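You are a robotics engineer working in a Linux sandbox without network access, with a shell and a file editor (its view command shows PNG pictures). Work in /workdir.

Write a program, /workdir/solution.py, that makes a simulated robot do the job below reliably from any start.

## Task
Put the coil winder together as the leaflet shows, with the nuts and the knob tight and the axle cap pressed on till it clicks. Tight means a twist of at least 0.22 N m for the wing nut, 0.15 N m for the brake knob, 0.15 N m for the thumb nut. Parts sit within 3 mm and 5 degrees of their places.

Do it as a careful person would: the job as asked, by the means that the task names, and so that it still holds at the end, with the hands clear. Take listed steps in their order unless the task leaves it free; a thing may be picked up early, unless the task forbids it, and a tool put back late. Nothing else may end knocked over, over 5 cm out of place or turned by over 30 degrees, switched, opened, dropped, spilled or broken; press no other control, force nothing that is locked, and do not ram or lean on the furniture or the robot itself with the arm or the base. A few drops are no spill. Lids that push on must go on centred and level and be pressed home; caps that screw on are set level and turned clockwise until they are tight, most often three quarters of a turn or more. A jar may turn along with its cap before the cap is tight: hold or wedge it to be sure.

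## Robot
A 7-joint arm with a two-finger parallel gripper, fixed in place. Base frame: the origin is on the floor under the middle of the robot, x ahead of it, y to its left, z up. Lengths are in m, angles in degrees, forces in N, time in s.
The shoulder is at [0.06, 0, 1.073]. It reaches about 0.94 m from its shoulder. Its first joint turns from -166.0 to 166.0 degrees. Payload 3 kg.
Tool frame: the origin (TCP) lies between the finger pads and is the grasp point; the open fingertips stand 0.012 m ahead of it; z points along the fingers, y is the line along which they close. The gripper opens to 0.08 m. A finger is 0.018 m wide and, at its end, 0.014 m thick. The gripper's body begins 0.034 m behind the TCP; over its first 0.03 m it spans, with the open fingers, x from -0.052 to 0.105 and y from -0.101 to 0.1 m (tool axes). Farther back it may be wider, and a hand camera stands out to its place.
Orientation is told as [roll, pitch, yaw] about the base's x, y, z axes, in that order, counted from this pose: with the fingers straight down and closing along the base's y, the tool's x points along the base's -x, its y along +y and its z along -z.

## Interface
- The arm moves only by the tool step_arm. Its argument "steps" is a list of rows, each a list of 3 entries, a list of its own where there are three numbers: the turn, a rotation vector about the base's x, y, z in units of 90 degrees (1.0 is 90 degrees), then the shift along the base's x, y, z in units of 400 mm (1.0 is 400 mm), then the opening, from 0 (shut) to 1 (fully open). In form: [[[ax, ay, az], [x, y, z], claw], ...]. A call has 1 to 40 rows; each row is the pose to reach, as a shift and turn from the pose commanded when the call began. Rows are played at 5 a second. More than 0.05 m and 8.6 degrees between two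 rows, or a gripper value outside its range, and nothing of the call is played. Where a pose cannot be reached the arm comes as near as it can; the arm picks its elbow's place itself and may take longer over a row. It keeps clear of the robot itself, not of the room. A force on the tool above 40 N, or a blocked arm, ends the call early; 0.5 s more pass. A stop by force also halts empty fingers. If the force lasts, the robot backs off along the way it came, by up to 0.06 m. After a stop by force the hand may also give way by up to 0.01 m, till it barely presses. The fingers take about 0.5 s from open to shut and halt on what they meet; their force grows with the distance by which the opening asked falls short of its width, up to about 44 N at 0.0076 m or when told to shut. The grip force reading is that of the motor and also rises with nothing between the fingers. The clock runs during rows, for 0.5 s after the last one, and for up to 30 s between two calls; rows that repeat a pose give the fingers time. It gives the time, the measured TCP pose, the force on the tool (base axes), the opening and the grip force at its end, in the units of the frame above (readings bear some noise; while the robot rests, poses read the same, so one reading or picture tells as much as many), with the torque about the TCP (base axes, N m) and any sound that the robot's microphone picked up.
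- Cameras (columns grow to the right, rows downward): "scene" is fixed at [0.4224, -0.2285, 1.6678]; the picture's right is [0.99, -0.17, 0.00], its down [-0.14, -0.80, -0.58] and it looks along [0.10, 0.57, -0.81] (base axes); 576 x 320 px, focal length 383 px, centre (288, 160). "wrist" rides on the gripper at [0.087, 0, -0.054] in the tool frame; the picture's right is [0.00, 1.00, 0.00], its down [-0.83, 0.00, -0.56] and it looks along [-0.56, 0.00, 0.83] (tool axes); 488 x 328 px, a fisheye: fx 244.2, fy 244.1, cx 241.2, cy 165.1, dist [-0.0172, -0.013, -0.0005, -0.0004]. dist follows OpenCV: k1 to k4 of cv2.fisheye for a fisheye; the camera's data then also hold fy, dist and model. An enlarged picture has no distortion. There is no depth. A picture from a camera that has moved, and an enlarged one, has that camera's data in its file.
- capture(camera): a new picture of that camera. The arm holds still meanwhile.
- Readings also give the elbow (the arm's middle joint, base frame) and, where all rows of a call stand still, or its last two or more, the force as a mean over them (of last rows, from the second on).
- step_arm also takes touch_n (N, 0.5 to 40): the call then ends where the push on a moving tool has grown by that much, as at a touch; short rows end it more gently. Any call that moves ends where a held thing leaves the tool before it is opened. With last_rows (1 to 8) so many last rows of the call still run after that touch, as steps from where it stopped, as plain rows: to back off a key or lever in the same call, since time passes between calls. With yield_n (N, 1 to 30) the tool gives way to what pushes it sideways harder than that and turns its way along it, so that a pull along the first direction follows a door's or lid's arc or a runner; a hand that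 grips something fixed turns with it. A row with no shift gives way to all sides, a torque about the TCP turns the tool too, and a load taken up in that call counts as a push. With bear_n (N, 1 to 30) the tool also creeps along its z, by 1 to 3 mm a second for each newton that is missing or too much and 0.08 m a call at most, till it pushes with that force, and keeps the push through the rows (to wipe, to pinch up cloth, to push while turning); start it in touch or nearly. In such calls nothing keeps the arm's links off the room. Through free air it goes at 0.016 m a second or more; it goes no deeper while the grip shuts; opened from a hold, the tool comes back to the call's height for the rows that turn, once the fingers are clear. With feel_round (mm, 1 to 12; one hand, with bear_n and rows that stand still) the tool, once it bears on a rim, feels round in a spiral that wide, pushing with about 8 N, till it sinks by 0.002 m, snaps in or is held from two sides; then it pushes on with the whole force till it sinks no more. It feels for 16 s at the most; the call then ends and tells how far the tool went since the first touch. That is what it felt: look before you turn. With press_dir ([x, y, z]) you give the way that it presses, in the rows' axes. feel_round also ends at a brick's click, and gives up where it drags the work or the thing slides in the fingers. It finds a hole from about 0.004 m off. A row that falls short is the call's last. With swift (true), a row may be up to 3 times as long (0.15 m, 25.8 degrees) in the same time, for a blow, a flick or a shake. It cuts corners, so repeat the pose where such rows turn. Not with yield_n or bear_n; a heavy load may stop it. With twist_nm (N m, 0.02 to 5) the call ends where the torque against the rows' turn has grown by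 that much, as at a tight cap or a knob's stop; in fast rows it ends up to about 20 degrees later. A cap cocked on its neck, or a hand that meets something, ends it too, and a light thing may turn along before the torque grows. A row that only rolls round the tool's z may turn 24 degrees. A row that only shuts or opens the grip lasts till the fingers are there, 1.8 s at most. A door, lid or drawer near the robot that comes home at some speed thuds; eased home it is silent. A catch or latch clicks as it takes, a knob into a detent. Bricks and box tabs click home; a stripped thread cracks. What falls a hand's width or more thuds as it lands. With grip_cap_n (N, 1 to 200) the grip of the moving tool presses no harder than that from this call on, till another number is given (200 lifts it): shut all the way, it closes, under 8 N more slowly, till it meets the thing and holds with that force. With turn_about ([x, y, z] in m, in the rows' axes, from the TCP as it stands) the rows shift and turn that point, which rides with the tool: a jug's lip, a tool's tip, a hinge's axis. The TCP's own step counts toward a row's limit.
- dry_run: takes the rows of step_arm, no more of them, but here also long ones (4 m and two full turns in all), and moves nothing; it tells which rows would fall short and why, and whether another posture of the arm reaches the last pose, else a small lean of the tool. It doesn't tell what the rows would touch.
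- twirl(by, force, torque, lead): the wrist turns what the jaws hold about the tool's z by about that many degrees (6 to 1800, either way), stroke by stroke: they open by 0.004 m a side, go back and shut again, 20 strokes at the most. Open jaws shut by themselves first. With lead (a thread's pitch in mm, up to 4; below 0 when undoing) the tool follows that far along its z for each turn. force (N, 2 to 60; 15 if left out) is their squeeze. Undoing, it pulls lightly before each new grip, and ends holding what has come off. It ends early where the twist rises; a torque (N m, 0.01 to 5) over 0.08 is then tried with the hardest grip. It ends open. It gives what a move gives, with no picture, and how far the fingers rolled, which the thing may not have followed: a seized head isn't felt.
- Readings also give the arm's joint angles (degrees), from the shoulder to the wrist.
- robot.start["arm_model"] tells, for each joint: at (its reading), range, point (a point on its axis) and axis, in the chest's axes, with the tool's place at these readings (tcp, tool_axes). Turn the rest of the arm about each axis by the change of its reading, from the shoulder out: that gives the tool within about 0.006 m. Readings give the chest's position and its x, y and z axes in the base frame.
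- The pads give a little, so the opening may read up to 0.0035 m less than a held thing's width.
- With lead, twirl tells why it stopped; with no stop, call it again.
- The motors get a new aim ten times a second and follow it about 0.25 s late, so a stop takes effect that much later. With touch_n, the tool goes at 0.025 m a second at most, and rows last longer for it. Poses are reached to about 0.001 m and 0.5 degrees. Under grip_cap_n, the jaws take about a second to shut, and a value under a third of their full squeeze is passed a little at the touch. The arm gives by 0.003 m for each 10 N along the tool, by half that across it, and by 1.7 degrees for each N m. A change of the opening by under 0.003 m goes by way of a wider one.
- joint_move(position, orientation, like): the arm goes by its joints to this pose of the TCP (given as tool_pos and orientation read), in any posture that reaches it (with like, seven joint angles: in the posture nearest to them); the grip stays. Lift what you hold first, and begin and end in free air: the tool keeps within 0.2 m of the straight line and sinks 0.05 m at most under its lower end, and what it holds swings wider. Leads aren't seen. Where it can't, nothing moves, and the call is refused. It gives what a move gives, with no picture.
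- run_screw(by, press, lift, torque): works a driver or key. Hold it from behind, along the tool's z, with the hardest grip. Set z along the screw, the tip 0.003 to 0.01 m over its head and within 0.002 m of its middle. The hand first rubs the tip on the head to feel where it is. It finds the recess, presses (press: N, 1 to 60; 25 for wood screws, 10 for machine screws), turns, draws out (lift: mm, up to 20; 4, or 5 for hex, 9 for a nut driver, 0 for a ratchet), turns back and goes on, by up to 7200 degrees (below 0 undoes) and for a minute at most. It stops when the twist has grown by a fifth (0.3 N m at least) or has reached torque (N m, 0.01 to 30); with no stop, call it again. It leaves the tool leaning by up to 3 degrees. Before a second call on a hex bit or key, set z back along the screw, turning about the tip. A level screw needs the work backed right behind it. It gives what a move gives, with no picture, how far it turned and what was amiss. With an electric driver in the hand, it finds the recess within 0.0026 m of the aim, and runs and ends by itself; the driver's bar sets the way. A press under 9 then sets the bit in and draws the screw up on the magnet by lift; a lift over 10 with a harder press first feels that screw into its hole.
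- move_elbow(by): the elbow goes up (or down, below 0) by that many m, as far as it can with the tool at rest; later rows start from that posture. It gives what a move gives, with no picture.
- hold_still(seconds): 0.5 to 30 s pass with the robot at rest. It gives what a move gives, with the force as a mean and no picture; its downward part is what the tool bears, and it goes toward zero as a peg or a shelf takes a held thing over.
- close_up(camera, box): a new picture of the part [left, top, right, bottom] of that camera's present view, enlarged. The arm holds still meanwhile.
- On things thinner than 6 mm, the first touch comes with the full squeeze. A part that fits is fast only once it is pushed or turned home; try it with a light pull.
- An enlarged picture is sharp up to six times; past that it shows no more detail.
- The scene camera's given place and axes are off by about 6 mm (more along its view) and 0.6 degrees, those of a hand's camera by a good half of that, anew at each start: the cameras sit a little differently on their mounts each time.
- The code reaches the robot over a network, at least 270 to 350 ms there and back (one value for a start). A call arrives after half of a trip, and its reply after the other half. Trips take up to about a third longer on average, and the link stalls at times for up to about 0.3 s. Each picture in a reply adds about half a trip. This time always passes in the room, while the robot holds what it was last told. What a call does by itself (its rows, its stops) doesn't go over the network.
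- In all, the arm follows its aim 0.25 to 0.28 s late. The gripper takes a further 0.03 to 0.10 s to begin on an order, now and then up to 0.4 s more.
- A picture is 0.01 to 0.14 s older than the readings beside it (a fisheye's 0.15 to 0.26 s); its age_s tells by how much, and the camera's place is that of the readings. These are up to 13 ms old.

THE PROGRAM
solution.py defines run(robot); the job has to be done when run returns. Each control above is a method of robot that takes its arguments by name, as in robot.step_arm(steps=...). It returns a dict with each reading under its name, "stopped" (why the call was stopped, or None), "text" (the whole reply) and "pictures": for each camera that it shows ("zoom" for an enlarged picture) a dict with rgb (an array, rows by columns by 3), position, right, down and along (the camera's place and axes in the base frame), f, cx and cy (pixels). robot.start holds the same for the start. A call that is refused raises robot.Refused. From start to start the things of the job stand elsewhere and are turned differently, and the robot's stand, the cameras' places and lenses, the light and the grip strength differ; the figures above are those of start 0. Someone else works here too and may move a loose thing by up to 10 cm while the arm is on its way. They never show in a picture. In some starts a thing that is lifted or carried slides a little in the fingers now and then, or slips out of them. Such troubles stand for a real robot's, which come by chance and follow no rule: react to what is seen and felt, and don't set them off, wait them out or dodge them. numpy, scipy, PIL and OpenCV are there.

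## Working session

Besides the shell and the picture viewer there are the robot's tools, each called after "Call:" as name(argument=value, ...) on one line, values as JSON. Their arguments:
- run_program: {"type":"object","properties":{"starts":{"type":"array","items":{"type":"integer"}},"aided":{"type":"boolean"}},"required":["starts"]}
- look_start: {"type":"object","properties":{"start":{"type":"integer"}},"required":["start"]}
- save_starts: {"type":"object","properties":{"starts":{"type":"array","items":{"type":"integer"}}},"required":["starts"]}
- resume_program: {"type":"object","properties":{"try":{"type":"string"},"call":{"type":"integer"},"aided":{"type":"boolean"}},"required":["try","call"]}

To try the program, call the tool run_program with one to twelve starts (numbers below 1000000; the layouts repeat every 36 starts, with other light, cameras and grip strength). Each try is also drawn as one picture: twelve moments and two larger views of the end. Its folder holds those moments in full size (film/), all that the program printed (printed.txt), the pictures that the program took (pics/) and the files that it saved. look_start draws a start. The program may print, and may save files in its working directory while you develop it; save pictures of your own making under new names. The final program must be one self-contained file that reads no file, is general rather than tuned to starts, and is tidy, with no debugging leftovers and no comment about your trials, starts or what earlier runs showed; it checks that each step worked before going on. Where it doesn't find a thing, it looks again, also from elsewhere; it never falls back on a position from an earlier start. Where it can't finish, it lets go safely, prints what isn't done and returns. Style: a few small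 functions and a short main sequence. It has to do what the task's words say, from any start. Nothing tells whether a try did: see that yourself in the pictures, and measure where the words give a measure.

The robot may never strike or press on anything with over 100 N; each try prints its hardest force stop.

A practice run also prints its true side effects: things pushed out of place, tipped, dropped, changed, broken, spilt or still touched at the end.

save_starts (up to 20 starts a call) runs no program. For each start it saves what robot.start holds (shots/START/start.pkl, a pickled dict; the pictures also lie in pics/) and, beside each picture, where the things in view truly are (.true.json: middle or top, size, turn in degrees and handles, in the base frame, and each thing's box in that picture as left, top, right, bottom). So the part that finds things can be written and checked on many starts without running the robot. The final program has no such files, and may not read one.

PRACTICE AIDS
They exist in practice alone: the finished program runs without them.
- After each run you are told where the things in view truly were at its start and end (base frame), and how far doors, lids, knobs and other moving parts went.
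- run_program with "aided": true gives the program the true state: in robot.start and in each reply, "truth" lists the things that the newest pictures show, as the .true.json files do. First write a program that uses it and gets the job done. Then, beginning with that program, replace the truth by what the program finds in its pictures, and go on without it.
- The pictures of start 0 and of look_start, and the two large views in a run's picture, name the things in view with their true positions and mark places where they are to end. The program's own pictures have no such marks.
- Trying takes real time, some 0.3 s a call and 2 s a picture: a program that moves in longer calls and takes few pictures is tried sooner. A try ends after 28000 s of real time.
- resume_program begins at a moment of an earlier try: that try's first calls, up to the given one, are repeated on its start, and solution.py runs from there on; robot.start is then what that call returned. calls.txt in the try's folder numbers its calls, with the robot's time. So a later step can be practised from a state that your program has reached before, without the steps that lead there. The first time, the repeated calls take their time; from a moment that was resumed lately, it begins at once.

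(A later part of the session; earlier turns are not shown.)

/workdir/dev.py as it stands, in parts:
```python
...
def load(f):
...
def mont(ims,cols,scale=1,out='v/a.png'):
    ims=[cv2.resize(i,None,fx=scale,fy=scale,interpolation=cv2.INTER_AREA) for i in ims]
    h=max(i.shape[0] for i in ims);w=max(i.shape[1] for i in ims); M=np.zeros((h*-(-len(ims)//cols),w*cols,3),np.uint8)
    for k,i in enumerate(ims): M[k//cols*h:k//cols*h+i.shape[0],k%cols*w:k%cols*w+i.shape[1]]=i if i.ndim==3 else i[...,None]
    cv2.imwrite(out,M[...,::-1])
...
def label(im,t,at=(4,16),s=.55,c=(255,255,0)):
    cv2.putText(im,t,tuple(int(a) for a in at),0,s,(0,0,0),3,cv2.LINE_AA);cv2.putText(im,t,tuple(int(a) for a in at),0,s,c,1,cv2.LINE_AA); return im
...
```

```bash
cd /workdir && cat src/c.py src/rec.py
```

```text
def hand_balls(opening):
    """Rows of x, y, z and radius of balls that fill the hand, in the tool's frame."""
    gap = opening / 2
    fingers = [(x, s * (gap + y), FINGERTIP - 2, 2) for s in (-1, 1) for x in (-7, -2.3, 2.3, 7) for y in (2, 7, 12)]
    fingers += [(x, s * (gap + r), z, r) for s in (-1, 1) for x, z, r in ((-2, 2, 8), (2, 2, 8), (0, -8, 11), (0, -24, 14))]
    body = [(x, y, -44, 10) for x in (-11, 11) for y in np.linspace(-93, 93, 17)] + [(0, 0, -44, 10)]
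    body += [(0, y, -76, 28) for y in np.linspace(-76, 76, 7)]
    body += [(x, y, z, 9) for x in (-32, -45) for y in (-12, 0, 12) for z in (-53, -75)]
    camera = [(94, 0, -68, 23), (100, -9, -53, 8), (100, 9, -53, 8), (108, 0, -85, 18), (55, 0, -88, 13)]
    wrist = [(0, 0, -140, 55), (0, 0, -190, 60), (0, 0, -250, 60)]
    return np.array(fingers + body + camera + wrist)


def summit(part):
    """The highest point of the part's body, or the middle of its top."""
    uphill = UP - part.axes[:, 2] * part.axes[2, 2]
    return part.face + (0 if part.upright else part.kind.body.radius * uphill / np.linalg.norm(uphill))


def blocks_of(part):
    """Rows of x, y, yaw, half length, half width, rounding and top of blocks that enclose the part."""
    yaw = direction(part.axes[:, 0])
    if not part.upright:
        return [(*part.middle[:2], 0, 0, 0, part.kind.body.radius, summit(part)[2])]
    own = {COVER: [(0, 29.5, 43, 0, 8)], WING_NUT: [(0, 0, 0, 9, 11), (0, 19, 0, 2, 20)],
           WHEEL: [(0, 0, 0, 29, 16), (20, 0, 0, 5, 44)], MANDREL: [(0, 0, 0, 28, 33), (0, 0, 0, 3.5, 124)]}
    return [(*(part.at + x * toward(yaw))[:2], yaw, length, width, rounding, part.at[2] + top) for x, length, width, rounding, top
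            in own.get(part.kind, [(0, 0, 0, part.kind.body.radius, part.kind.body.top + 0.5)])]


PLATE_BLOCKS = [(*PLATE_MIDDLE[:2], 0, PLATE_SIZE[0] / 2, PLATE_SIZE[1] / 2, 0, PLATE_TOP), (*PLATE_MIDDLE[:2], 0, 202, 13, 0, 8)]
TILES = [np.array([x, y, 0.0]) for row, y in enumerate((-170, 10, 190)) for x in (-460, -230, 0, 230, 460)[::(-1) ** row]]
SURE = 0.36
POSTS = [*ROLLER_PINS, *COVER_STUDS, *STUD_SHOULDERS, BRAKE_STUD, SPOOL_STUD, BUSHING, AXLE, replace(AXLE, radius=13, top=36)]


def block_distance(points, blocks):
    x, y, yaw, length, width, rounding, top = np.array(blocks, np.float32).T
    flat = (points[..., :1] - x + 1j * (points[..., 1:2] - y)) * np.exp(-1j * np.radians(yaw))
    beyond = np.abs(flat.real) - length, np.abs(flat.imag) - width
    side = np.hypot(*np.maximum(beyond, 0)) + np.minimum(np.maximum(*beyond), 0) - rounding
    return np.maximum(side, points[..., 2:] - top).min(-1)


def ground(places, blocks):
    """The places, each brought to the top of the block that lies under it, or to the table."""
    tops = [block[6] * (block_distance(places * [1, 1, 0], [block]) < 0) for block in blocks]
    return places * [1, 1, 0] + np.max(tops, 0)[..., None] * UP


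class Bench:
    """What is known to stand on the table, and the ways around it."""

    def __init__(self, arm, leaflet):
        self.arm, self.leaflet = arm, leaflet
        self.loose, self.fitted, self.backdrops = [], [], []

    def solids(self):
        return PLATE_BLOCKS + [block for part in self.loose + self.fitted for block in blocks_of(part)]

    def lacking(self):
        """The kinds of which not all parts are accounted for."""
        return [kind for kind in KINDS if sum(part.kind is kind for part in self.loose + self.fitted) < kind.count]

    def blocks(self, wary=False):
        """With wary, tall loose things count as if they might have been moved."""
        moved = [(*block[:5], block[5] + 100, block[6]) for part in self.loose for block in blocks_of(part) if wary and block[6] > 40]
        posts = [(post.x, post.y, 0, 0, 0, post.radius, post.top) for post in POSTS]
        return self.solids() + moved + posts + [(*self.arm.shoulder[:2], 0, 0, 0, 110, 600)]

    def clearance(self, poses, balls, wary=False):
        """How far the balls stay from everything at each of the poses."""
        blocks, gaps = self.blocks(wary), []
        for pose in poses:
            points = pose.at + balls[:, :3] @ pose.axes.T
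            table = np.where(balls[:, 2] < -20, points[:, 2], np.inf)
            gaps.append((np.min([block_distance(points, blocks), self.leaflet.distance(points) - 4, table], 0) - balls[:, 3]).min())
        return np.array(gaps)

    def travel(self, goal):
        """Goes across to the goal at a height where it passes everything."""
        arm, start = self.arm, self.arm.aim
        balls = hand_balls(max(arm.opening, arm.aim_opening))
        if arm.held:
            balls = np.vstack([balls, arm.held.balls()])
        low, high = sorted((start.at[2], goal.at[2]))
        routes = [start, goal], [start, arm.drawn_in(start), arm.drawn_in(goal), goal]
        for z, route in product([*np.arange(high, 420, 8), *np.arange(low, high, 8)[::-1]], routes):
            stops = [stop.level(z) for stop in route]
            poses = [pose for leg in zip(stops, stops[1:]) for pose in arm.path(*leg, pace=12)]
            if all(arm.reaches(pose, leeway=5) for pose in poses):
                gaps = self.clearance(poses, balls, wary=True)
                if gaps.min() > np.clip(min(gaps[0], gaps[-1]) - 1, 1 if z >= high else 8, 8):
                    break
        else:
            raise Trouble("there is no free way")
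        if abs(z - start.at[2]) > 1:
            arm.move(stops[0], 25)
        arm.anchor()
        for stop in stops[1:] + [goal] * bool(z < goal.at[2]):
            arm.move(stop)
        if z > goal.at[2] + 1:
            self.descend(goal, balls)

    def descend(self, goal, balls):
        """Goes down briskly as far as nothing can be in the way, and from there by feel."""
        levels = [goal.level(z) for z in np.arange(goal.at[2], self.arm.aim_at[2], 10)]
        free = [pose for pose, gap in zip(levels, self.clearance(levels, balls, wary=True)) if gap > 5]
        if free:
            self.arm.move(free[0], 30)
        if self.arm.aim_at[2] > goal.at[2] + 1 and self.arm.feel(goal, 5) > 2:
            raise Trouble("something is in the way")

    def hidden(self, view, point):
        return self.leaflet.hides(view, point) or block_distance(at_height(point, -20), PLATE_BLOCKS) < 3

    def forget(self, part):
        self.loose = [other for other in self.loose if other is not part]

    def glance(self, place, width, aside=0):
        self.travel(self.arm.outlook(at_height(place, 0), aside))
        view = self.arm.look(place, width)
        view.unexplained = self.unexplained(view)
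        return view

    def unexplained(self, view):
        """A mask of what is neither table, plate nor a known part."""
        mask = colours(view)["kit"]
        for part in self.loose + self.fitted:
            points = outline(view, (part.kind.body, *part.kind.marks), part.at, part.axes)[0]
            pixels = view.project(points[:, None] + 2 * toward(np.arange(0.0, 360, 60))).reshape(-1, 2)
            cv2.fillConvexPoly(mask, cv2.convexHull(pixels.clip(-1e4, 1e4).astype(np.int32)), 0)
        return mask

    def ease(self, places):
        """How easily a part can be taken at each of the places on the table; zero at best."""
        blocks, reach = self.blocks(), spread(places - self.arm.shoulder)
        wants = [block_distance(places - 200 * UP, blocks) - 70, 740 - reach, reach - 380,
                 0.5 * (block_distance(places, [block for block in blocks if block[6] > 100]) - 125),
                 0.5 * (self.leaflet.distance(places + 60 * UP) - 130)]
        return np.minimum(wants, 0).sum(0)

    def free_spot(self, near):
        """A roomy place on the table by the plate, well within reach."""
        places = grid(np.array([0.0, -70, 0]), 340, 130, 10).reshape(-1, 3)
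        return places[np.argmax(self.ease(places) - 0.02 * spread(places - near))]


def survey(bench):
    """Looks over the table, notes the parts, and keeps what else the pictures show as a backdrop."""
    views = [bench.glance(tile, 310) for tile in TILES]
    parts = [part for tile, view in zip(TILES, views) for part in detect(view, tile, 220, bench.hidden)]
    for part in sorted(parts, key=lambda part: -part.evidence):
        if part.score > SURE and block_distance(at_height(part.at, 0), bench.solids()) > 0.5 * part.kind.body.radius:
            bench.loose.append(part)
    for tile, view in zip(TILES, views):
        bench.backdrops.append((tile, view, cv2.dilate(bench.unexplained(view), None, iterations=3)))


def suspects(bench):
    """Places where a lacking part may lie, each with the score that it takes to believe in it.

    What is new since the survey comes first, then the tops of the fitted parts, then anything unexplained.
    """
    backdrops = sorted(bench.backdrops, key=lambda backdrop: spread(backdrop[0] - bench.arm.at))
    for aside in (0, -150, 150):
        for tile, before, clutter in backdrops:
            view, places = bench.glance(tile, 310, aside), grid(tile, 180, 180, 2)
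            wood = colours(view)["wood"]
            bench.loose = [part for part in bench.loose if view.sample(wood, part.rim()[None]).mean() < 0.8 or not part.upright]
            fresh = view.sample(view.unexplained, places) * (1 if aside else before.sample(1 - clutter, places))
            yield from ((place, 0.6 if aside else 0.36) for place in blobs(fresh, places) if not bench.leaflet.hides(view, place))
        yield from ((part.face, 0.42) for part in bench.fitted[::-1])


def propped(bench, part):
    """Tells whether there is anything that could keep the part leaning."""
    floors = ground(part.middle + grid(0, 1, 1, 0.1) * (part.kind.extent + 2), bench.blocks())
    return np.ptp(floors[..., 2]) > 0 or bench.leaflet.distance(part.middle) < part.kind.extent or part.kind in (WING_NUT, WHEEL)


def examine(bench, place):
    """The lacking part that best matches what is seen around the place from three sides."""
    views = [bench.glance(place, 190, aside) for aside in (0, -150, 150)]
    floor, fits = ground(grid(place, 54, 54, 3), bench.solids()), []
    space = np.vstack([floor + z * UP for z in range(5, 76, 3)])
    posts = [at_height(post.tip, z) for post in POSTS for z in np.arange(ground(post.tip, bench.solids())[2], post.top, 1)]
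    for kind in bench.lacking():
        fits.append(fit_resting(views, kind, np.vstack([*floor + kind.stands_at * UP, *posts])))
        if fits[-1].score < 0.8:
            leans = {MANDREL: [94], CAP: [90, 180], COVER: []}.get(kind, [90])
            fits += [fit_resting(views, kind, np.vstack(floor), lean) for lean in leans]
            patches = np.min([patchiness(view, kind, space) for view in views], 0) * (bench.leaflet.distance(space) > 4)
            leaning = fit_leaning(views, kind, np.vstack(space)[np.argsort(-patches, None)[:1000]])
            fits += [replace(part, score=part.score - 0.06) for part in leaning if propped(bench, part)]
    fits = [replace(part, score=0) if min(block_distance(part.middle, bench.solids()), bench.leaflet.distance(part.middle)) < 2 else part
            for part in fits]
    best = max(fits, key=lambda part: part.score)
    note("stray", best.kind.name, best.score, best.at, best.lean, place, *[f"{p.lean:.0f}:{p.score:.2f}" for p in sorted(fits, key=lambda p: -p.score) if abs(p.lean - best.lean) > 10][:2], at=best.at, axes=best.axes, kind=best.kind)  #DEV
    return best


def search(bench, kinds):
    """Looks till all parts of these kinds are accounted for, or nowhere is left to look."""
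    places, tried = suspects(bench), []
    while set(kinds) & set(bench.lacking()) and (suspect := next(places, None)):
        place, least = suspect
        if all(spread(place - other) > 25 for other in tried):
            part = examine(bench, place)
            if part.score > least:
                bench.loose.insert(0, part)
            else:
                tried.append(place)


def find(bench, kind):
    search(bench, [kind])
    for part in bench.loose:
        if part.kind is kind:
            return part
    raise Missing(f"a {kind.name} is nowhere to be seen")


import pickle as _pk, time as _tm, traceback as _tb, sys as _sys
class Recorder:
    def __init__(s, robot):
        s._r=robot; s.start=robot.start; s.Refused=robot.Refused; s.log=[]; s.tag=None; s.t0=_tm.time(); s._add('start',{},robot.start)
    def _add(s,name,kw,r):
        r=dict(r)
        if r.get('pictures'):
            r['pictures']={k:{**p,'rgb':cv2.imencode('.jpg',p['rgb'][...,::-1],[cv2.IMWRITE_JPEG_QUALITY,95,cv2.IMWRITE_JPEG_SAMPLING_FACTOR,0x111111])[1].tobytes()} for k,p in r['pictures'].items()}
        f=_sys._getframe(2); st=[]
        while f and len(st)<8 and f.f_code.co_name not in('run','_job'): st.append(f.f_code.co_name); f=f.f_back
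        s.log.append(dict(name=name,kw=kw,r=r,tag=s.tag,stack=st[::-1]))
    def __getattr__(s,name):
        def call(**kw):
            r=getattr(s._r,name)(**kw); s._add(name,kw,r); return r
        return call
_job=run
def run(robot):
    global REC
    REC=Recorder(robot)
    try: _job(REC)
    except Exception: print(_tb.format_exc())
    finally:
        _pk.dump(REC.log,open('log.pkl','wb'))
        print('## calls',len(REC.log),'sim',max(l['r'].get('time',0) for l in REC.log),'real',round(_tm.time()-REC.t0))
def note(*a,**kw):
    t=' '.join(x if isinstance(x,str) else str(np.round(x,2 if np.ndim(x)==0 else 1)) if x is not None else '-' for x in a)
    t=' '.join(t.split())
    if 'kind' in kw: kw['kind']=kw['kind'].name
    REC.log[-1].setdefault('notes',[]).append((t,kw))
def snapshot(bench,steps):
    a=bench.arm; P=lambda ps:[(p.kind.name,p.at.tolist(),p.axes.tolist(),float(p.score),min(float(p.evidence),1e9)) for p in ps]
    if globals().get('RESUME') and not RESUME.get('used'):
        RESUME['used']=True; del steps[:len(steps)-RESUME['left']]; del steps[RESUME.get('n',99):]
    REC.log[-1]['snap']=dict(left=len(STEPS)-STEPS.index(steps[0]),arm={k:np.array(getattr(a,k)).tolist() for k in 'origin frame mount_at mount_axes aim_at aim_axes aim_opening'.split()},
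        leaflet=(bench.leaflet.at.tolist(),bench.leaflet.axes.tolist()),loose=P(bench.loose),fitted=P(bench.fitted))
def resumed(arm):
    K={k.name:k for k in KINDS}; P=lambda ps:[Part(K[n],np.array(a),np.array(x),s,e) for n,a,x,s,e in ps]
    for k,v in RESUME['arm'].items(): setattr(arm,k,np.array(v) if isinstance(v,list) else v)
    b=Bench(arm,Leaflet(*map(np.array,RESUME['leaflet']))); b.loose,b.fitted=P(RESUME['loose']),P(RESUME['fitted'])
    REC.log[0].update(frame=(arm.origin, arm.frame), mount=(arm.mount_at, arm.mount_axes))
    return b
```

```bash
cd /workdir && cat src/d.py
```

```text
@dataclass(frozen=True)
class Hold:
    """A way to grip a part: the fingertips stand at height over its foot and x off its axis."""
    width: float
    height: float
    force: float = 20
    every: int = 10
    x: float = 0.0


HOLDS = {
    ROLLER: [Hold(22, 5)], COVER: [Hold(59, 1.5, 30, 180)], THUMB_NUT: [Hold(22, 2.5)], FELT: [Hold(28, 1.5)],
    SPRING: [Hold(12, 6)], KNOB: [Hold(28, 2.5)], CORK: [Hold(48, 1.5)], SPOOL: [Hold(58, 34, 30)],
    WING_NUT: [Hold(18, 4, 20, 180), Hold(42, 6)], WHEEL: [Hold(58, 2.5, 30, 180), Hold(58, 2, 30), Hold(10, 24, 30, x=20)],
    CAP: [Hold(18, 4, 30)], MANDREL: [Hold(7, 100, 30)],
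}
TILTS = ((0,), (-8, 8), (-15, 15), (22,), (30,), (38,), (46,), (52,))


@dataclass(eq=False)
class Held:
    """A part in the fingers, with its place and axes in the tool's frame."""
    kind: Kind
    at: np.ndarray
    axes: np.ndarray
    taken_from: np.ndarray

    def balls(self):
        rim = [self.at + self.axes @ (share * self.kind.extent * toward(turn))
               for turn in np.arange(0.0, 360, 30) for share in (0.4, 1)]
        return np.c_[rim, np.full(len(rim), 2.0)]

    def pose(self, foot, heading):
        """The pose of the tool that stands the part's foot at the place."""
        pose = Pose(foot, heading, righting(self.kind, self.axes[:, 2])[0])
        return replace(pose, at=foot - pose.axes @ self.at)


def righting(kind, axis):
    """The tilt that best stands a held part's axis, given in the tool's frame, upright, and the lean that is left."""
    needed = direction([-axis[2], axis[0]])
    tilt = np.clip(needed, -50 if kind is MANDREL else -20, 50)
    return tilt, abs(needed - tilt)


def fingertips_at(point, *angles):
    """The pose in which the shut fingers' lowest edge is level with the point."""
    pose = Pose(point, *angles)
    return pose.raised(np.abs(pose.axes[2]) @ [9, 14, FINGERTIP])


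def best_pose(bench, poses, opening, least):
    """Of the reachable poses with at least that much room, a roomy one that takes little turning."""
    arm, hand, wide = bench.arm, hand_balls(opening), hand_balls(opening + 24)
    poses = [pose for pose in poses if arm.reaches(pose) and arm.reaches(pose.raised(120))]
    gaps = zip(poses, *(bench.clearance(poses, balls) for balls in (hand, wide[wide[:, 2] > 5], hand[hand[:, 2] < -30])))
    merits = {pose: min(gap, 6) + 0.2 * min(beside, 6) + 0.15 * min(behind, 25) - 0.005 * abs(arm.roll(pose) - arm.roll(arm.aim))
              for pose, gap, beside, behind in gaps if gap > least}
    return max(merits, key=merits.get, default=None)


def plan_grasp(bench, part):
    """The hold, the pose and the opening for taking the part, with the least tilt; None if there is no room.

    A fallen part is gripped so that it can be put down nearly upright, or at least on its side.
    """
    kind, axis, across = part.kind, part.axes[:, 2], part.axes[:, int(part.kind is not COVER)]
    allowed = 1 if kind is MANDREL else part.lean - 60 if part.lean > 130 else 0.6 * direction([kind.middle[2], kind.body.radius])
    lowest = part.at[2] + 3.2 if part.upright and part.at[2] > 3 else 1.5
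    holds = [hold for hold in HOLDS[kind] if hold.every < 180 or abs(across[2]) < 0.12]
    for tilts, hold, slack in product(TILTS, holds, (14, 8)):
        tip = part.at + part.axes @ [hold.x, 0, hold.height + 3] - 3 * UP
        poses = [fingertips_at(at_height(tip, max(tip[2], lowest)), direction(across) + turn, tilt)
                 for tilt in tilts for turn in range(90, 450, hold.every)]
        poses = [pose for pose in poses if abs(axis @ pose.axes[:, 1]) < 0.12 and righting(kind, axis @ pose.axes)[1] < allowed]
        pose = best_pose(bench, poses, hold.width + slack, 2.5)
        if pose:
            return hold, pose, hold.width + slack
    return None


def approach(bench, part, pose):
    """Hovers over the pose and takes a close look at the part; gives the pose set right by it."""
    arm, kind = bench.arm, part.kind
    bench.travel(pose.level(max(105, pose.at[2] + 70)))
    if not part.upright:
        note("hover fallen", kind.name, pose.heading % 360, pose.tilt)  #DEV
        return pose
    view = arm.look(part.face + 30 * UP * (kind is MANDREL), 2 * kind.extent + 60)
    seen = refit(view, part, 6)
    note("hover", kind.name, seen.score, seen.at - part.at, pose.heading % 360, pose.tilt, at=seen.at, axes=seen.axes, kind=kind)  #DEV
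    if seen.score < 0.25 or view.sample(colours(view)[kind.colour], seen.rim()[None]).mean() < 0.4:
        raise Trouble("it is not where it was seen")
    turn = seen.axes @ part.axes.T
    pose = replace(pose, at=seen.at + turn @ (pose.at - part.at), heading=pose.heading + direction(turn[:, 0]))
    part.at, part.axes = seen.at, seen.axes
    arm.move(pose.level(arm.aim_at[2]))
    return pose


def sight_held(arm):
    """Corrects where the part sits in the fingers from a picture; gives the size of the correction."""
    held = arm.held
    view = arm.look(arm.at + arm.axes @ (held.at + held.axes @ held.kind.body.tip), 2 * held.kind.body.radius + 34)
    expected, axes = arm.at + arm.axes @ held.at, arm.axes @ held.axes
    shapes = (held.kind.body, Drum(4, 6, 0.5)) if held.kind is MANDREL else held.kind.shapes
    near, far = (locate(view, shapes, expected, span, [axes]) for span in (1.2, 12))
    score, at, _ = far if far[0] > near[0] + 0.05 else near
    held.at = (at - arm.at) @ arm.axes
    note("held", held.kind.name, score, (at - expected) @ arm.axes, arm.opening, at=at, axes=axes, kind=held.kind)  #DEV
    return np.linalg.norm(at - expected)


def grip(bench, part, hold, pose, opening):
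    """Goes down around the part and shuts the fingers on it."""
    arm = bench.arm
    arm.aim_opening = opening
    if arm.feel(approach(bench, part, pose), 5) > 2:
        raise Trouble("the fingers met something on the way down")
    arm.fingers(0, hold.force)
    if not 0.75 * min(hold.width, 2 * part.kind.body.radius) - 1 < arm.opening < hold.width + 3:
        raise Trouble("the fingers did not get hold of it")
    bench.forget(part)
    arm.held = Held(part.kind, (part.at - arm.at) @ arm.axes * [1, hold.x != 0, 1], arm.axes.T @ part.axes, part.at)


def let_go(arm, rise):
    arm.held = None
    arm.fingers(arm.opening + 8)
    arm.play(arm.path(arm.aim, arm.aim.raised(rise), 12))


def put_down(bench):
    """Stands the held part on a free place of the table, or the mandrel back in its block."""
    arm, held = bench.arm, bench.arm.held
    spot = held.taken_from if held.kind is MANDREL else bench.free_spot(arm.at)
    poses = [held.pose(spot, heading) for heading in range(0, 360, 10)]
    lowest = max(poses[0].at[2], fingertips_at(UP, 0, poses[0].tilt).at[2])
    pose = best_pose(bench, [pose.level(lowest) for pose in poses], arm.opening + 8, 0)
    if not pose:
        raise Trouble("there is no room to put it down")
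    bench.travel(pose.raised(30))
    arm.feel(pose.raised(6), 5)
    arm.feel(pose.raised(-4), 1, 3)
    note("down", held.kind.name, spot, pose.tilt, arm.at - pose.at)  #DEV
    if righting(held.kind, held.axes[:, 2])[1] < 5:
        bench.loose.insert(0, Part(held.kind, spot, spin("z", direction(pose.axes @ held.axes[:, 0]))))
    let_go(arm, 45)


def drag(bench, part):
    """Draws a part that cannot be gripped toward an easier place, with the shut fingertips on top of it."""
    arm = bench.arm
    options = ([fingertips_at(summit(part) + 4 * UP, heading, *(lean * toward(way)[:2]))
                for heading, way in product(range(0, 360, 10), range(0, 360, 30))] for lean in range(0, 50, 7))
    pose = next(filter(None, (best_pose(bench, poses, 0, 0.5) for poses in options)), None)
    if not pose:
        raise Trouble("the fingers cannot get at it")
    arm.aim_opening = 0
    pose = approach(bench, part, pose)
    bench.forget(part)
    carried = Held(part.kind, (part.at + 4 * UP - pose.at) @ pose.axes, pose.axes.T, part.at).balls()

    def merit(shift):
        poses = arm.path(pose, replace(pose, at=pose.at + shift), 8)
        gaps = [bench.clearance([pose, *poses], balls) for balls in (hand_balls(0), carried)]
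        jam = sum(min(gap.min() - min(gap[0], 2), 0) for gap in gaps) - 100 * (not arm.reaches(poses[-1]))
        return bench.ease(at_height(part.at + shift, 0)) + 20 * jam - 0.1 * spread(shift)

    shift = max((length * toward(way) for length in (30, 55, 80) for way in range(0, 360, 15)), key=merit)
    note("drag", part.kind.name, part.at, shift)  #DEV
    arm.feel(pose.raised(2), 5)
    arm.feel(pose.raised(-10), 0.7, 2)
    arm.play(arm.path(arm.aim, replace(arm.aim, at=arm.aim_at + shift), 5), bear_n=6, press_dir=[0, 0, -1])
    arm.move(arm.aim.raised(30), 10)


def on_post(part, step):
    return part.upright and spread(part.at - step.post.tip) < 3 and part.at[2] < step.post.top - 1.5


def fetch(bench, step):
    """Takes the step's part; one that is awkward to grip is first brought to a better place.

    Tells whether it has lifted the part, and not just gripped it where it already is on its post.
    """
    arm = bench.arm
    for _ in range(6):
        part = find(bench, step.kind)
        try:
            grasp = plan_grasp(bench, part)
            if not grasp:
                drag(bench, part)
                continue
            grip(bench, part, *grasp)
        finally:
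            bench.forget(part)
        square = part.upright and grasp[0] is HOLDS[step.kind][0] and grasp[1].tilt == 0
        if square and on_post(part, step):
            return False
        square = square and part.lean < 1 or step.kind is MANDREL
        if square:
            sight_held(arm)
        arm.move(arm.aim.raised(25), 8)
        if square:
            return True
        put_down(bench)
    raise Trouble("it cannot be gripped squarely")


def foot_height(arm):
    return (arm.at + arm.axes @ arm.held.at)[2]


def free_arc(bench, step):
    """The longest run of headings through which the hand can turn a nut, lowest first."""
    at = at_height(step.post.tip, step.seat + HOLDS[step.kind][0].height + FINGERTIP)
    headings, hand = bench.arm.bearing(at) + 225 + np.arange(-140, 141, 5), hand_balls(0)
    free = bench.clearance([Pose(at, heading) for heading in headings], hand[hand[:, 2] < -30]) > 4
    run = max((run[1:] for run in np.split(np.r_[0, headings], np.flatnonzero(~free) + 1)), key=len)
    if len(run) < 19:
        raise Trouble("there is no room to turn it")
    return run[0], run[-1]


def set_on(bench, step):
    """Carries the held part to its post and lowers it onto the post's tip."""
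    arm, held = bench.arm, bench.arm.held
    if step.torque:
        headings = [free_arc(bench, step)[1]]
    elif step.kind.period:
        headings = np.arange(0, 360, step.kind.period) - direction(Pose(UP, 0).axes @ held.axes[:, 0])
    else:
        headings = range(0, 360, 10)
    pose = best_pose(bench, [held.pose(at_height(step.post.tip, step.release), h) for h in headings], arm.opening + 8, -3)
    if not pose:
        raise Trouble("there is no room for the hand at its place")
    bench.travel(held.pose(step.post.tip + 14 * UP, pose.heading))
    if sight_held(arm) > 1 and step.kind is not MANDREL:
        raise Trouble("it has slid in the fingers")
    top = held.pose(step.post.tip, pose.heading)
    arm.feel(top.raised(3), 2)
    miss = at_height(top.at - arm.at, 0)
    if spread(miss) > 0.9:
        top = replace(top, at=top.at + miss)
        arm.move(top.raised(3))
    note("aim", arm.at + arm.axes @ held.at - step.post.tip, pose.heading % 360)  #DEV
    arm.feel(top.raised(-4.5), 1)
    note("depth", step.post.top - foot_height(arm))  #DEV


def find_post(arm, step):
    """Feels for the post with the held part's hole, unless it has gone on already."""
    if foot_height(arm) > step.post.top - 2.5:
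        arm.play([arm.aim] * 2, bear_n=8, feel_round=4, grip_cap_n=200)
        note("felt", step.post.top - foot_height(arm), arm.at + arm.axes @ arm.held.at - step.post.tip, (arm.reading["stopped"] or "")[18:50])  #DEV
    if foot_height(arm) > step.post.top - 2.5:
        raise Trouble("it does not go on")


def slide_down(bench, step):
    arm = bench.arm
    find_post(arm, step)
    for short, pace in ((4, 4), (0, 1.5), (0, 1)):
        way = foot_height(arm) - step.release - short
        if way > 1.2:
            arm.feel(arm.aim.raised(-way), pace)
    note("left", foot_height(arm) - step.release)  #DEV


def holds_fast(arm):
    """Tries the held part with a light pull."""
    rest = arm.aim
    arm.play(arm.path(rest, rest.raised(3), 1) + [rest.raised(3)] * 3)
    pull = -arm.reading["contact_force"][2]
    note("pull", pull)  #DEV
    arm.move(rest, 1.5)
    return pull > 2


def press_home(bench, step):
    arm = bench.arm
    arm.fingers(0)
    for force in (12, 18, 26):
        arm.feel(arm.aim.raised(step.seat - 6 - foot_height(arm)), 1, force)
        note("press", force, foot_height(arm), str(arm.reading.get("heard")))  #DEV
        if "snap" in (arm.reading.get("heard") or ""):
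            return
    raise Trouble("it does not click on")


def rolling(start, degrees, pitch=0.0):
    """Poses that roll the hand clockwise, going down with the thread."""
    turns = np.linspace(0, degrees, int(abs(degrees) / 20) + 2)[1:]
    return [Pose(start.at - UP * pitch * turn / 360, start.heading - turn) for turn in turns]


def tighten(arm, step, room):
    """Turns the nut on in small steps with the hardest grip; gives the twist that it has borne."""
    arm.fingers(0)
    twists = [0.0] * 3
    while len(twists) < 3 + min(room, 90) // 3 and min(twists[-2:]) < step.torque + 0.1:
        arm.play(rolling(arm.aim, 3, step.pitch))
        twists.append(arm.reading["ft_torque"][2])
    note("twist", len(twists) - 3, *twists[-3:], np.convolve(twists, np.ones(3) / 3).max())  #DEV
    return np.convolve(twists, np.ones(3) / 3).max()


def screw_down(bench, step):
    """Runs a nut down stroke by stroke and tightens it, with as much twist to spare as the grip allows."""
    arm, hold = bench.arm, HOLDS[step.kind][0]
    low, high = free_arc(bench, step)
    height, turned, spare = step.seat + hold.height + FINGERTIP + 0.7, 0.0, 0.08

    def room():
        return (arm.aim.heading - low + 30) % 360 - 30

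    while turned < 3500:
        before = room()
        free = arm.play(rolling(arm.aim, before, step.pitch), twist_nm=0.12)
        if arm.held and not holds_fast(arm):
            raise Trouble("its thread does not catch")
        arm.held = None
        note("stop", turned + before - room()) if not free else 0  #DEV
        if not free:
            if tighten(arm, step, room()) > step.torque + spare:
                return
            spare *= 0.6
        turned += max(before - room(), 60)
        back = high - low - room()
        if step.kind is WING_NUT:
            back = 180 * ((back + 5) // 180) or 90 * ((back + 5) // 90) * (high - low < 180)
        arm.fingers(2 * step.kind.extent + 10)
        start = Pose(at_height(step.post.tip, arm.aim_at[2] + height - arm.at[2]), arm.aim.heading)
        if not arm.play([start] + rolling(start, -back)):
            raise Trouble("the hand cannot turn back")
        arm.fingers(0, hold.force)
    raise Trouble("it turns without getting tight")


@dataclass(frozen=True)
class Step:
    """A part goes on a post; its foot is let go at the height release and ends at seat."""
    kind: Kind
    post: Drum
    seat: float
    release: float
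    finish: object = slide_down
    torque: float = 0.0
    pitch: float = 1.0


STEPS = [
    *(Step(ROLLER, pin, 16, 24.5) for pin in ROLLER_PINS),
    Step(COVER, Drum(0, 44), 29, 31),
    *(Step(THUMB_NUT, stud, 37, 37, screw_down, 0.15) for stud in COVER_STUDS),
    Step(FELT, BRAKE_STUD, 16, 19),
    Step(FELT, BRAKE_STUD, 24, 25),
    Step(SPRING, BRAKE_STUD, 32, 33),
    Step(KNOB, BRAKE_STUD, 52, 52, screw_down, 0.15),
    Step(CORK, SPOOL_STUD, 16, 39),
    Step(SPOOL, SPOOL_STUD, 24, 24.5),
    Step(WING_NUT, SPOOL_STUD, 74, 74, screw_down, 0.22, 1.25),
    Step(WHEEL, AXLE, 36, 36.5),
    Step(CAP, AXLE, 52, 52, press_home),
    Step(MANDREL, BUSHING, 18, 18.5),
]


def inspect(bench, step):
    """The part as it is seen in its seat: from close by or, in doubt, from three sides."""
    kind, seat = step.kind, at_height(step.post.tip, step.seat)
    part = fit_part(bench.arm.look(seat + kind.body.tip, 2 * kind.extent + 60), kind, seat, 3)
    note("check", kind.name, part.score, part.at - seat, direction(part.axes[:, 0]), at=part.at, axes=part.axes, kind=kind)  #DEV
    if part.score < 0.28 or spread(part.at - seat) > 1.3:
        views = [bench.glance(seat, 190, aside) for aside in (0, -150, 150)]
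        part = fit_resting(views, kind, np.vstack([np.vstack(grid(seat + z * UP, 3, 3, 3)) for z in range(-9, 40)]))
        note("recheck", kind.name, part.score, part.at - seat, part.axes[:, 2], at=part.at, axes=part.axes, kind=kind)  #DEV
        if part.score < 0.3 or np.linalg.norm(part.at - seat) > 2.8:
            raise Trouble("it does not sit in its place")
    return part


def free_hand(bench):
    """Puts down what the hand still holds, and lifts the hand clear."""
    arm = bench.arm
    if arm.held and arm.opening > 3:
        try:
            return put_down(bench)
        except Trouble as trouble:
            print(f"While putting it down: {trouble}.")
            note("TROUBLE down", str(trouble), arm.at)  #DEV
    let_go(arm, 25)


def carry_out(bench, step):
    for _ in range(7):
        try:
            if fetch(bench, step):
                set_on(bench, step)
            step.finish(bench, step)
            let_go(bench.arm, 60)
            bench.fitted.append(inspect(bench, step))
            return
        except (Trouble, bench.arm.robot.Refused) as trouble:
            print(f"The {step.kind.name}: {trouble}.")
            note("TROUBLE", step.kind.name, str(trouble), bench.arm.at)  #DEV
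            free_hand(bench)
    raise Trouble(f"the {step.kind.name} could not be fitted")


def explore(arm):
    """Finds the plate, the leaflet and the loose parts."""
    for _ in range(3):
        search_plate(arm)
        if calibrate(arm):
            break
    else:
        raise Missing("the winder's pins cannot be made out")
    arm.move(arm.outlook(np.zeros(3)))
    bench = Bench(arm, find_leaflet(arm.look()))
    REC.log[0].update(frame=(arm.origin, arm.frame), mount=(arm.mount_at, arm.mount_axes))  #DEV
    survey(bench)
    note("survey", len(bench.loose), *[f"{p.kind.name}:{p.score:.2f}" for p in bench.loose if p.score < .4])  #DEV
    search(bench, KINDS)
    return bench


def run(robot):
    arm, steps = Arm(robot), list(STEPS)
    try:
        bench = explore(arm)
        while steps:
            snapshot(bench, steps)  #DEV
            carry_out(bench, steps[0])
            steps.pop(0)
        print("The coil winder is put together.")
    except (Trouble, Missing, robot.Refused) as trouble:
        print(f"Stopped: {trouble}. Not done: {', '.join(dict.fromkeys(step.kind.name for step in steps))}.")
    arm.held, arm.aim_opening = None, min(arm.opening + 10, 80)
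    arm.play(arm.path(arm.aim, arm.aim.level(max(240, arm.at[2])), 20))
```

```bash
cd /workdir && cat ed.py xp.py notes.py lg.py show.py dev.py res.py; ls runs | tail -15; df -h . | tail -1
```

```text
def sub(f,old,new,n=1):
    s=open(f).read(); assert s.count(old)>=1,(f,old[:60]); assert n!=1 or s.count(old)==1,('many',old[:60]); open(f,'w').write(s.replace(old,new))
def between(f,a,b,new):
    s=open(f).read(); i=s.index(a); j=s.index(b,i) if b else len(s); open(f,'w').write(s[:i]+new+s[j:])
A,B,C,D=['src/%s.py'%x for x in 'abcd']
# python3 xp.py START:MODE:KIND,KIND ... : dev solution that drops parts on purpose at these starts
import sys,os,pickle
os.system('sh mk.sh'); X={}
for a in sys.argv[1:]:
    s,m,k=a.split(':'); X[tuple(round(float(x),3) for x in pickle.load(open(f'shots/{s}/start.pkl','rb'))['pictures']['scene']['position'])]=(int(s),m,k.split(','))
open('solution.py','a').write(f'\nXP={X!r}\n'+'''
_full=_job
def _job(robot):
    global TILTS
    key=tuple(round(float(x),3) for x in robot.start['pictures']['scene']['position'])
    if key not in XP: return _full(robot)
    seed,mode,kinds=XP[key]; rng=np.random.default_rng(seed); arm=Arm(robot); bench=explore(arm); tilts=TILTS
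    for name in kinds:
        kind=globals()[name]; step=[s for s in STEPS if s.kind is kind][0]
        try:
            part=find(bench,kind)
            if mode=='side': TILTS=((-15,),*tilts)
            g=plan_grasp(bench,part); TILTS=tilts
            try: grip(bench,part,*g); arm.move(arm.aim.raised(25),8)
            except Exception: bench.forget(part); free_hand(bench); fetch(bench,step)
            h=arm.held
            spot,tilt=(bench.free_spot(arm.at)+(kind.body.radius+3)*UP,52) if mode=='side' else (np.array([rng.uniform(-170,170),rng.uniform(-70,60),0]),0)
            if mode!='side': spot[2]=ground(spot+grid(0,60,60,2),bench.blocks())[...,2].max()+8
            poses=[Pose(spot,a,tilt) for a in range(0,360,10)]; poses=[replace(p,at=spot-p.axes@h.at) for p in poses]
            pose=best_pose(bench,poses,arm.opening+8,0); bench.travel(pose.raised(10)); arm.feel(pose,3); let_go(arm,30)
            note('TROUBLE made',kind.name,spot)
            for k in range(4):
                try:
                    lifted=fetch(bench,step); note('GOT',kind.name)
                    if kind is MANDREL: set_on(bench,step); step.finish(bench,step); let_go(arm,60); bench.fitted.append(inspect(bench,step))
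                    else: arm.move(arm.aim.raised(0 if lifted else 70),8); put_down(bench)
                    break
                except Trouble as t: note('TROUBLE',str(t)); free_hand(bench)
        except Exception as e:
            TILTS=tilts; note('TROUBLE FAIL',name,_tb.format_exc()[-200:]); free_hand(bench)
''')
import pickle,sys,glob,re
pat=sys.argv[2] if len(sys.argv)>2 else '.'
for f in sorted(glob.glob(f'runs/{sys.argv[1]}/log.pkl')):
    print('==',f.split('/')[1],end=' ')
    for i,l in enumerate(pickle.load(open(f,'rb'))):
        for t,kw in l.get('notes',[]):
            if re.search(pat,t):
                for w in ('grooved ','steel ','brake ',' disc','wire ','hand ','axle ','winding ',' pad'): t=t.replace(w,'')
                print(('\n%d '%i if t.startswith(('hover','TROUBLE')) else '| ')+t,end=' ')
    print()
exec(open('dev.py').read())
f=sys.argv[1]; arm,L=load(f if f.endswith('pkl') else glob.glob(f'runs/*{f}/log.pkl')[0])
for l in L[int(sys.argv[2]):int(sys.argv[3])]:
    r=l['r']; kw={k:v for k,v in l['kw'].items() if k not in('steps','box','position','orientation','like','camera')}
    s=f"{l['i']} {'>'.join(x for x in l['stack'] if x not in('play','move','call'))[-34:]} {l['name'][:5]} {len(l['kw'].get('steps',[])) or ''} {' '.join(f'{k}={v}' for k,v in kw.items())}"
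    if 'tool_pos' in r:
        arm.reading=r; A=arm.axes
        s+=f" t{r['time']:.0f} {arm.at.round(1)} h{(direction(A[:,1])+90)%360:.0f}/{np.degrees(np.arcsin(A[2,0])):.0f} F{(np.array(r['contact_force'])@arm.frame).round().astype(int)} T{r['ft_torque'][2]} o{r['opening']*1000:.1f} q{r['joint angles'][2]:.0f},{r['joint angles'][3]:.0f},{r['joint angles'][6]:.0f} {(r['stopped'] or '')[:70]} {'REACH' if 'out of reach' in r['text'] else ''} {r.get('heard','')}"
    print(' '.join(s.split()))
exec(open('dev.py').read())
import re
K={k.name:k for k in KINDS}; ims=[]
for f in sorted(glob.glob(f'runs/{sys.argv[1]}/log.pkl')):
    arm,L=load(f)
    for l in L:
        for t,kw in l.get('notes',[]):
            if re.search(sys.argv[2],f"{l['i']} {t}") and 'pic' in l and 'kind' in kw:
                v=V(arm,l); im=v.rgb.copy(); dots(im,v.project(outline(v,K[kw['kind']].shapes,kw['at'],kw['axes'])[0]),r=1.2)
                ims.append(label(im,f"{f.split('start')[1][:-8]}:{l['i']} "+t.replace(kw['kind'],'')[:34],s=.7,at=(4,20)))
print(len(ims)); mont(ims[:int(sys.argv[5]) if len(sys.argv)>5 else 24],int(sys.argv[3]),float(sys.argv[4]))
import pickle,glob,time,sys,os
for _f in sorted(glob.glob('src/[a-e].py')): exec(compile(open(_f).read(),_f,'exec'))
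np.set_printoptions(suppress=True,linewidth=200,precision=2)
class Stub: pass
def load(f):
    L=pickle.load(open(f,'rb')); last=None
    for i,l in enumerate(L):
        if 'tool_pos' in l['r']: last=l['r']
        l['reading']=last; l['i']=i
        for p in (l['r'].get('pictures') or {}).values():
            p['rgb']=np.ascontiguousarray(cv2.imdecode(np.frombuffer(p['rgb'],np.uint8),1)[...,::-1]); l['pic']=p
    r=Stub(); r.capture=lambda camera:L[0]['r']; r.hold_still=lambda seconds:L[0]['r']; arm=Arm(r)
    if 'frame' in L[0]: arm.origin,arm.frame=L[0]['frame']
    if 'mount' in L[0]: arm.mount_at,arm.mount_axes=L[0]['mount']
    return arm,L
def V(arm,l):
    arm.reading=l['reading']; return arm.view(l['pic'])
def mont(ims,cols,scale=1,out='v/a.png'):
    ims=[cv2.resize(i,None,fx=scale,fy=scale,interpolation=cv2.INTER_AREA) for i in ims]
    h=max(i.shape[0] for i in ims);w=max(i.shape[1] for i in ims); M=np.zeros((h*-(-len(ims)//cols),w*cols,3),np.uint8)
    for k,i in enumerate(ims): M[k//cols*h:k//cols*h+i.shape[0],k%cols*w:k%cols*w+i.shape[1]]=i if i.ndim==3 else i[...,None]
    cv2.imwrite(out,M[...,::-1])
def dots(im,uv,c=(0,255,255),r=1):
    for u in uv.reshape(-1,2):
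        if abs(u).max()<1e4: cv2.circle(im,tuple(int(round(x*16)) for x in u),int(r*16),c,-1,cv2.LINE_AA,4)
    return im
def label(im,t,at=(4,16),s=.55,c=(255,255,0)):
    cv2.putText(im,t,tuple(int(a) for a in at),0,s,(0,0,0),3,cv2.LINE_AA);cv2.putText(im,t,tuple(int(a) for a in at),0,s,c,1,cv2.LINE_AA); return im
class Replay:
    class Refused(Exception): pass
    def __init__(s,L): s.L=L; s.i=0; s.start=L[0]['r']; s.log=[{}]
    def __getattr__(s,name):
        def call(**kw):
            s.i+=1
            if s.i>=len(s.L) or s.L[s.i]['name']!=name: raise EOFError((s.i,name))
            return s.L[s.i]['r']
        return call
def note(*a,**kw): print(*[x if isinstance(x,str) or x is None else np.round(x,2) for x in a])
# python3 res.py TRY STEP_INDEX [N] : builds a solution.py that resumes there
import pickle,sys,os
L=pickle.load(open(f'runs/{sys.argv[1]}/log.pkl','rb'))
i,s=[(i,l['snap']) for i,l in enumerate(L) if 'snap' in l and l['snap']['left']==18-int(sys.argv[2])][0]
s['n']=int(sys.argv[3]) if len(sys.argv)>3 else 99
os.system('sh mk.sh'); open('solution.py','a').write(f'\nRESUME={s!r}\nexplore=resumed\n'+(open(sys.argv[4]).read() if len(sys.argv)>4 else '')); print('log index',i,L[i]['name'],L[i-1]['r'].get('time'))
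017_start7
018_start3
019_start3
020_start3
021_start1
021_start10
021_start11
021_start13
021_start2
021_start3
021_start5
021_start6
021_start7
021_start8
021_start9
/dev/vda        252G  3.4G   78G   5% /
```

```bash
cd /workdir && ls runs/021_start10 runs/021_start10/film v data shots | head -120; python3 notes.py '021_start10' 'TROUBLE|depth|pull|stray|down|drag|held thumb' | cut -c1-330
```

```text
data:
bases.pkl
c1.pkl
c10.pkl
c11.pkl
c13.pkl
c15.pkl
c19.pkl
c2.pkl
c4.pkl
c5.pkl
c9.pkl
e1.pkl
e2.pkl
e3.pkl
e5.pkl
e6.pkl
e7.pkl
e8.pkl
fits.pkl
k1.pkl
k10.pkl
k11.pkl
k13.pkl
k15.pkl
k19.pkl
k2.pkl
k4.pkl
k5.pkl
k9.pkl

runs/021_start10:
calls.txt
film
film.png
log.pkl
pics
printed.txt
solution.py

runs/021_start10/film:
00_0s.png
01_31s.png
02_75s.png
03_108s.png
04_192s.png
05_269s.png
06_335s.png
07_461s.png
08_634s.png
09_784s.png
10_919s.png
11_1025s.png

shots:
0
1
10
11
12
13
14
15
16
17
18
19
2
3
4
5
6
7
8
9

v:
a.png
b.png
r00.png
r01.png
r02.png
r03.png
r04.png
r05.png
r06.png
r07.png
r08.png
r09.png
r10.png
r11.png
r12.png
r13.png
r14.png
r15.png
r16.png
r17.png
r18.png
r19.png
s00.png
s01.png
s02.png
s03.png
s04.png
s05.png
s06.png
s07.png
s08.png
s09.png
s10.png
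s11.png
s12.png
s13.png
s14.png
s15.png
s16.png
s17.png
s18.png
s19.png
t00.png
== 021_start10 | down roller [-260. -110. 0.] 8.0 [-0.5 0.1 -0.2] 
116 TROUBLE roller it slipped out of the fingers [-30.5 -8.9 86. ] | stray roller 0.99 [-87.5 -37.1 16. ] 0.0 [-93.5 -30. 0. ] | depth 0.7 | depth 4.0 | depth 4.8 | depth 1.1 | depth 4.0 | depth 4.4 | held thumb nut 0.52 [-0.6 -0.2 -0. ] 21.3 | held thumb nut 0.46 [ 0.1 0.1 -0. ] 21.3 | depth 0.6 | pull 8.4 | held thumb nut 0.5 
363 TROUBLE thumb nut it slipped out of the fingers [ 29.6 -17.2 73. ] | stray thumb nut 0.93 [ 47.1 -85.2 0. ] 0.0 [ 47.9 -84.1 0. ] | held thumb nut 0.56 [-0.1 -0.2 -0. ] 21.5 | held thumb nut 0.46 [0. 0.1 0. ] 21.5 | depth 5.1 | pull 1.1 
400 TROUBLE thumb nut its thread does not catch [-0.1 34.3 54.3] | down thumb nut [-210. -120. 0.] -0.0 [-0.4 -0.3 0.2] | held thumb nut 0.55 [-0.2 -0.2 0. ] 21.2 | held thumb nut 0.45 [0. 0.1 0. ] 21.1 | depth 4.5 | pull -0.1 
431 TROUBLE thumb nut its thread does not catch [-0.1 34.3 54.2] | down thumb nut [-210. -120. 0.] 0.0 [-0. -0. 0.1] | held thumb nut 0.44 [-1.3 -0.1 0. ] 21.6 | held thumb nut 0.36 [0. 0. 0.] 21.6 | depth 1.3 | pull 0.1 
462 TROUBLE thumb nut its thread does not catch [-0.1 35.2 57.9] | down thumb nut [-210. -120. 0.] -0.1 [-0.6 0.1 -1.9] | held thumb nut 0.53 [ 0.4 -0.2 0. ] 21.6 | held thumb nut 0.43 [0. 0. 0.] 21.6 | depth 4.6 | pull 0.8 
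494 TROUBLE thumb nut its thread does not catch [ 0.1 33.8 53.6] | down thumb nut [-210. -120. 0.] 0.1 [-0.1 0.4 -0.2] | held thumb nut 0.55 [-0.3 -0.3 -0. ] 21.6 | held thumb nut 0.45 [0. 0. 0.] 21.6 | depth 1.6 | pull 1.0 
527 TROUBLE thumb nut its thread does not catch [ 0. 34.4 57.5] | down thumb nut [-210. -120. 0.] 0.1 [0.1 0.7 0.2] | held thumb nut 0.57 [-0.3 -0.2 -0. ] 21.4 | held thumb nut 0.46 [0. 0. 0.] 21.4 | depth 3.8 | pull 0.7 
559 TROUBLE thumb nut its thread does not catch [ 0. 34.3 54.1] | down thumb nut [-210. -120. 0.] 0.1 [-0.1 0.6 0.2] 
```

View /workdir/start0/pics/000_scene.png

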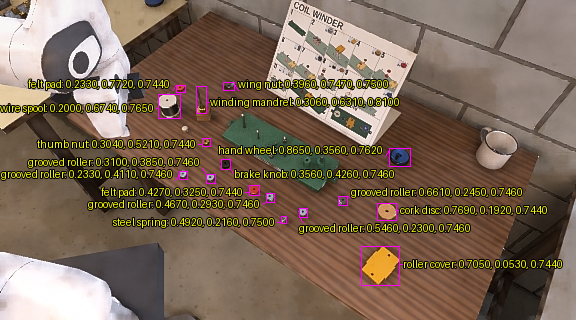

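```bash
cd /workdir && python3 lg.py 021_start10 388 402 | cut -c1-220; python3 lg.py 021_start10 455 464 | cut -c1-220; cat > /tmp/a.py <<'E'
exec(open('dev.py').read())
arm,L=load('runs/021_start10/log.pkl'); ims=[]
for l in L[:470]:
    for t,kw in l.get('notes',[]):
        if 'thumb' in t and t.startswith(('held','hover')) and 'pic' in l: ims.append(label(l['pic']['rgb'].copy(),f"{l['i']} {t[:20]}"))
print(len(ims),ims[0].shape); mont(ims[:12],4,0.6)
E
python3 /tmp/a.py
```

```text
388 carry_out>fetch>grip>fingers step_ 2 grip_cap_n=20 t693 [ 47.3 -85.2 15.2] h282/-0 F[ 0 -1 -1] T0.02 o21.5 q-0,152,-19
389 y_out>fetch>sight_held>look>settle hold_ seconds=0.5 t694 [ 47.2 -85.3 15.2] h282/-0 F[ 0 -1 0] T0.07 o21.5 q-0,152,-19
390 carry_out>fetch>sight_held>look close
391 carry_out>fetch step_ 4 t696 [ 46.9 -84.9 39.6] h282/0 F[ 0 0 -1] T0.03 o21.5 q-0,154,-19
392 carry_out>set_on>travel step_ 2 t698 [ 47.5 -85.5 73.5] h282/0 F[-1 0 -1] T0.02 o21.5 q-1,155,-18
393 carry_out>set_on>travel step_ 24 t704 [-0.2 34.9 73.4] h95/0 F[0 0 0] T-0.02 o21.5 q28,132,-167
394 _out>set_on>sight_held>look>settle hold_ seconds=0.5 t705 [-0.1 34.8 73.4] h95/0 F[ 0 0 -1] T0.03 o21.5 q28,132,-167
395 carry_out>set_on>sight_held>look close
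396 carry_out>set_on>feel step_ 7 touch_n=5 t708 [ 0.4 34.6 62.7] h96/0 F[0 1 0] T0.05 o21.5 q28,131,-165
397 carry_out>set_on>feel step_ 9 touch_n=5 t710 [ 0.6 34.4 54.1] h96/0 F[0 0 0] T0.05 o21.5 q27,131,-164
398 carry_out>screw_down step_ 15 twist_nm=0.12 t714 [-0.1 34.7 53.9] h176/0 F[0 1 0] T-0.01 o21.5 q-26,131,74
399 carry_out>screw_down>holds_fast step_ 7 t717 [-0.3 34.6 57.2] h176/0 F[ 1 0 -1] T0.01 o21.5 q-27,131,75
400 carry_out>screw_down>holds_fast step_ 3 t718 [-0.1 34.3 54.3] h175/0 F[0 1 0] T0.0 o21.5 q-27,131,74
401 arry_out>free_hand>put_down>travel step_ 1 t719 [-0.1 33.8 77.6] h176/0 F[1 0 0] T0.03 o21.5 q-30,132,76
455 carry_out>set_on>travel step_ 2 t817 [-0.5 35.8 72.8] h96/-0 F[0 0 0] T-0.02 o21.6 q6,132,-181
456 _out>set_on>sight_held>look>settle hold_ seconds=0.5 t818 [-0.5 35.5 72.9] h96/-0 F[0 1 0] T-0.01 o21.6 q6,132,-181
457 carry_out>set_on>sight_held>look close
458 carry_out>set_on>feel step_ 7 touch_n=5 t821 [-0.8 35.5 62.3] h96/-0 F[1 0 0] T0.01 o21.6 q5,132,-181
459 carry_out>set_on>feel step_ 9 touch_n=5 t823 [-0.7 35.5 57.8] h96/-0 F[0 1 0] T-0.04 o21.6 q5,132,-181 stopped in row 7: the force on the tool changed by as much as was aske
460 carry_out>screw_down step_ 15 twist_nm=0.12 t827 [-0.1 35.2 57.7] h176/0 F[1 0 0] T-0.01 o21.6 q-45,129,61
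461 carry_out>screw_down>holds_fast step_ 7 t829 [-0.3 35.2 60.8] h176/0 F[0 1 0] T0.02 o21.6 q-45,129,62
462 carry_out>screw_down>holds_fast step_ 3 t831 [-0.1 35.2 57.9] h176/0 F[1 0 0] T0.0 o21.6 q-45,129,62
463 arry_out>free_hand>put_down>travel step_ 1 t832 [-0.2 35.9 73.1] h176/-0 F[0 1 0] T0.03 o21.6 q-47,129,63
14 (488, 488, 3)
```

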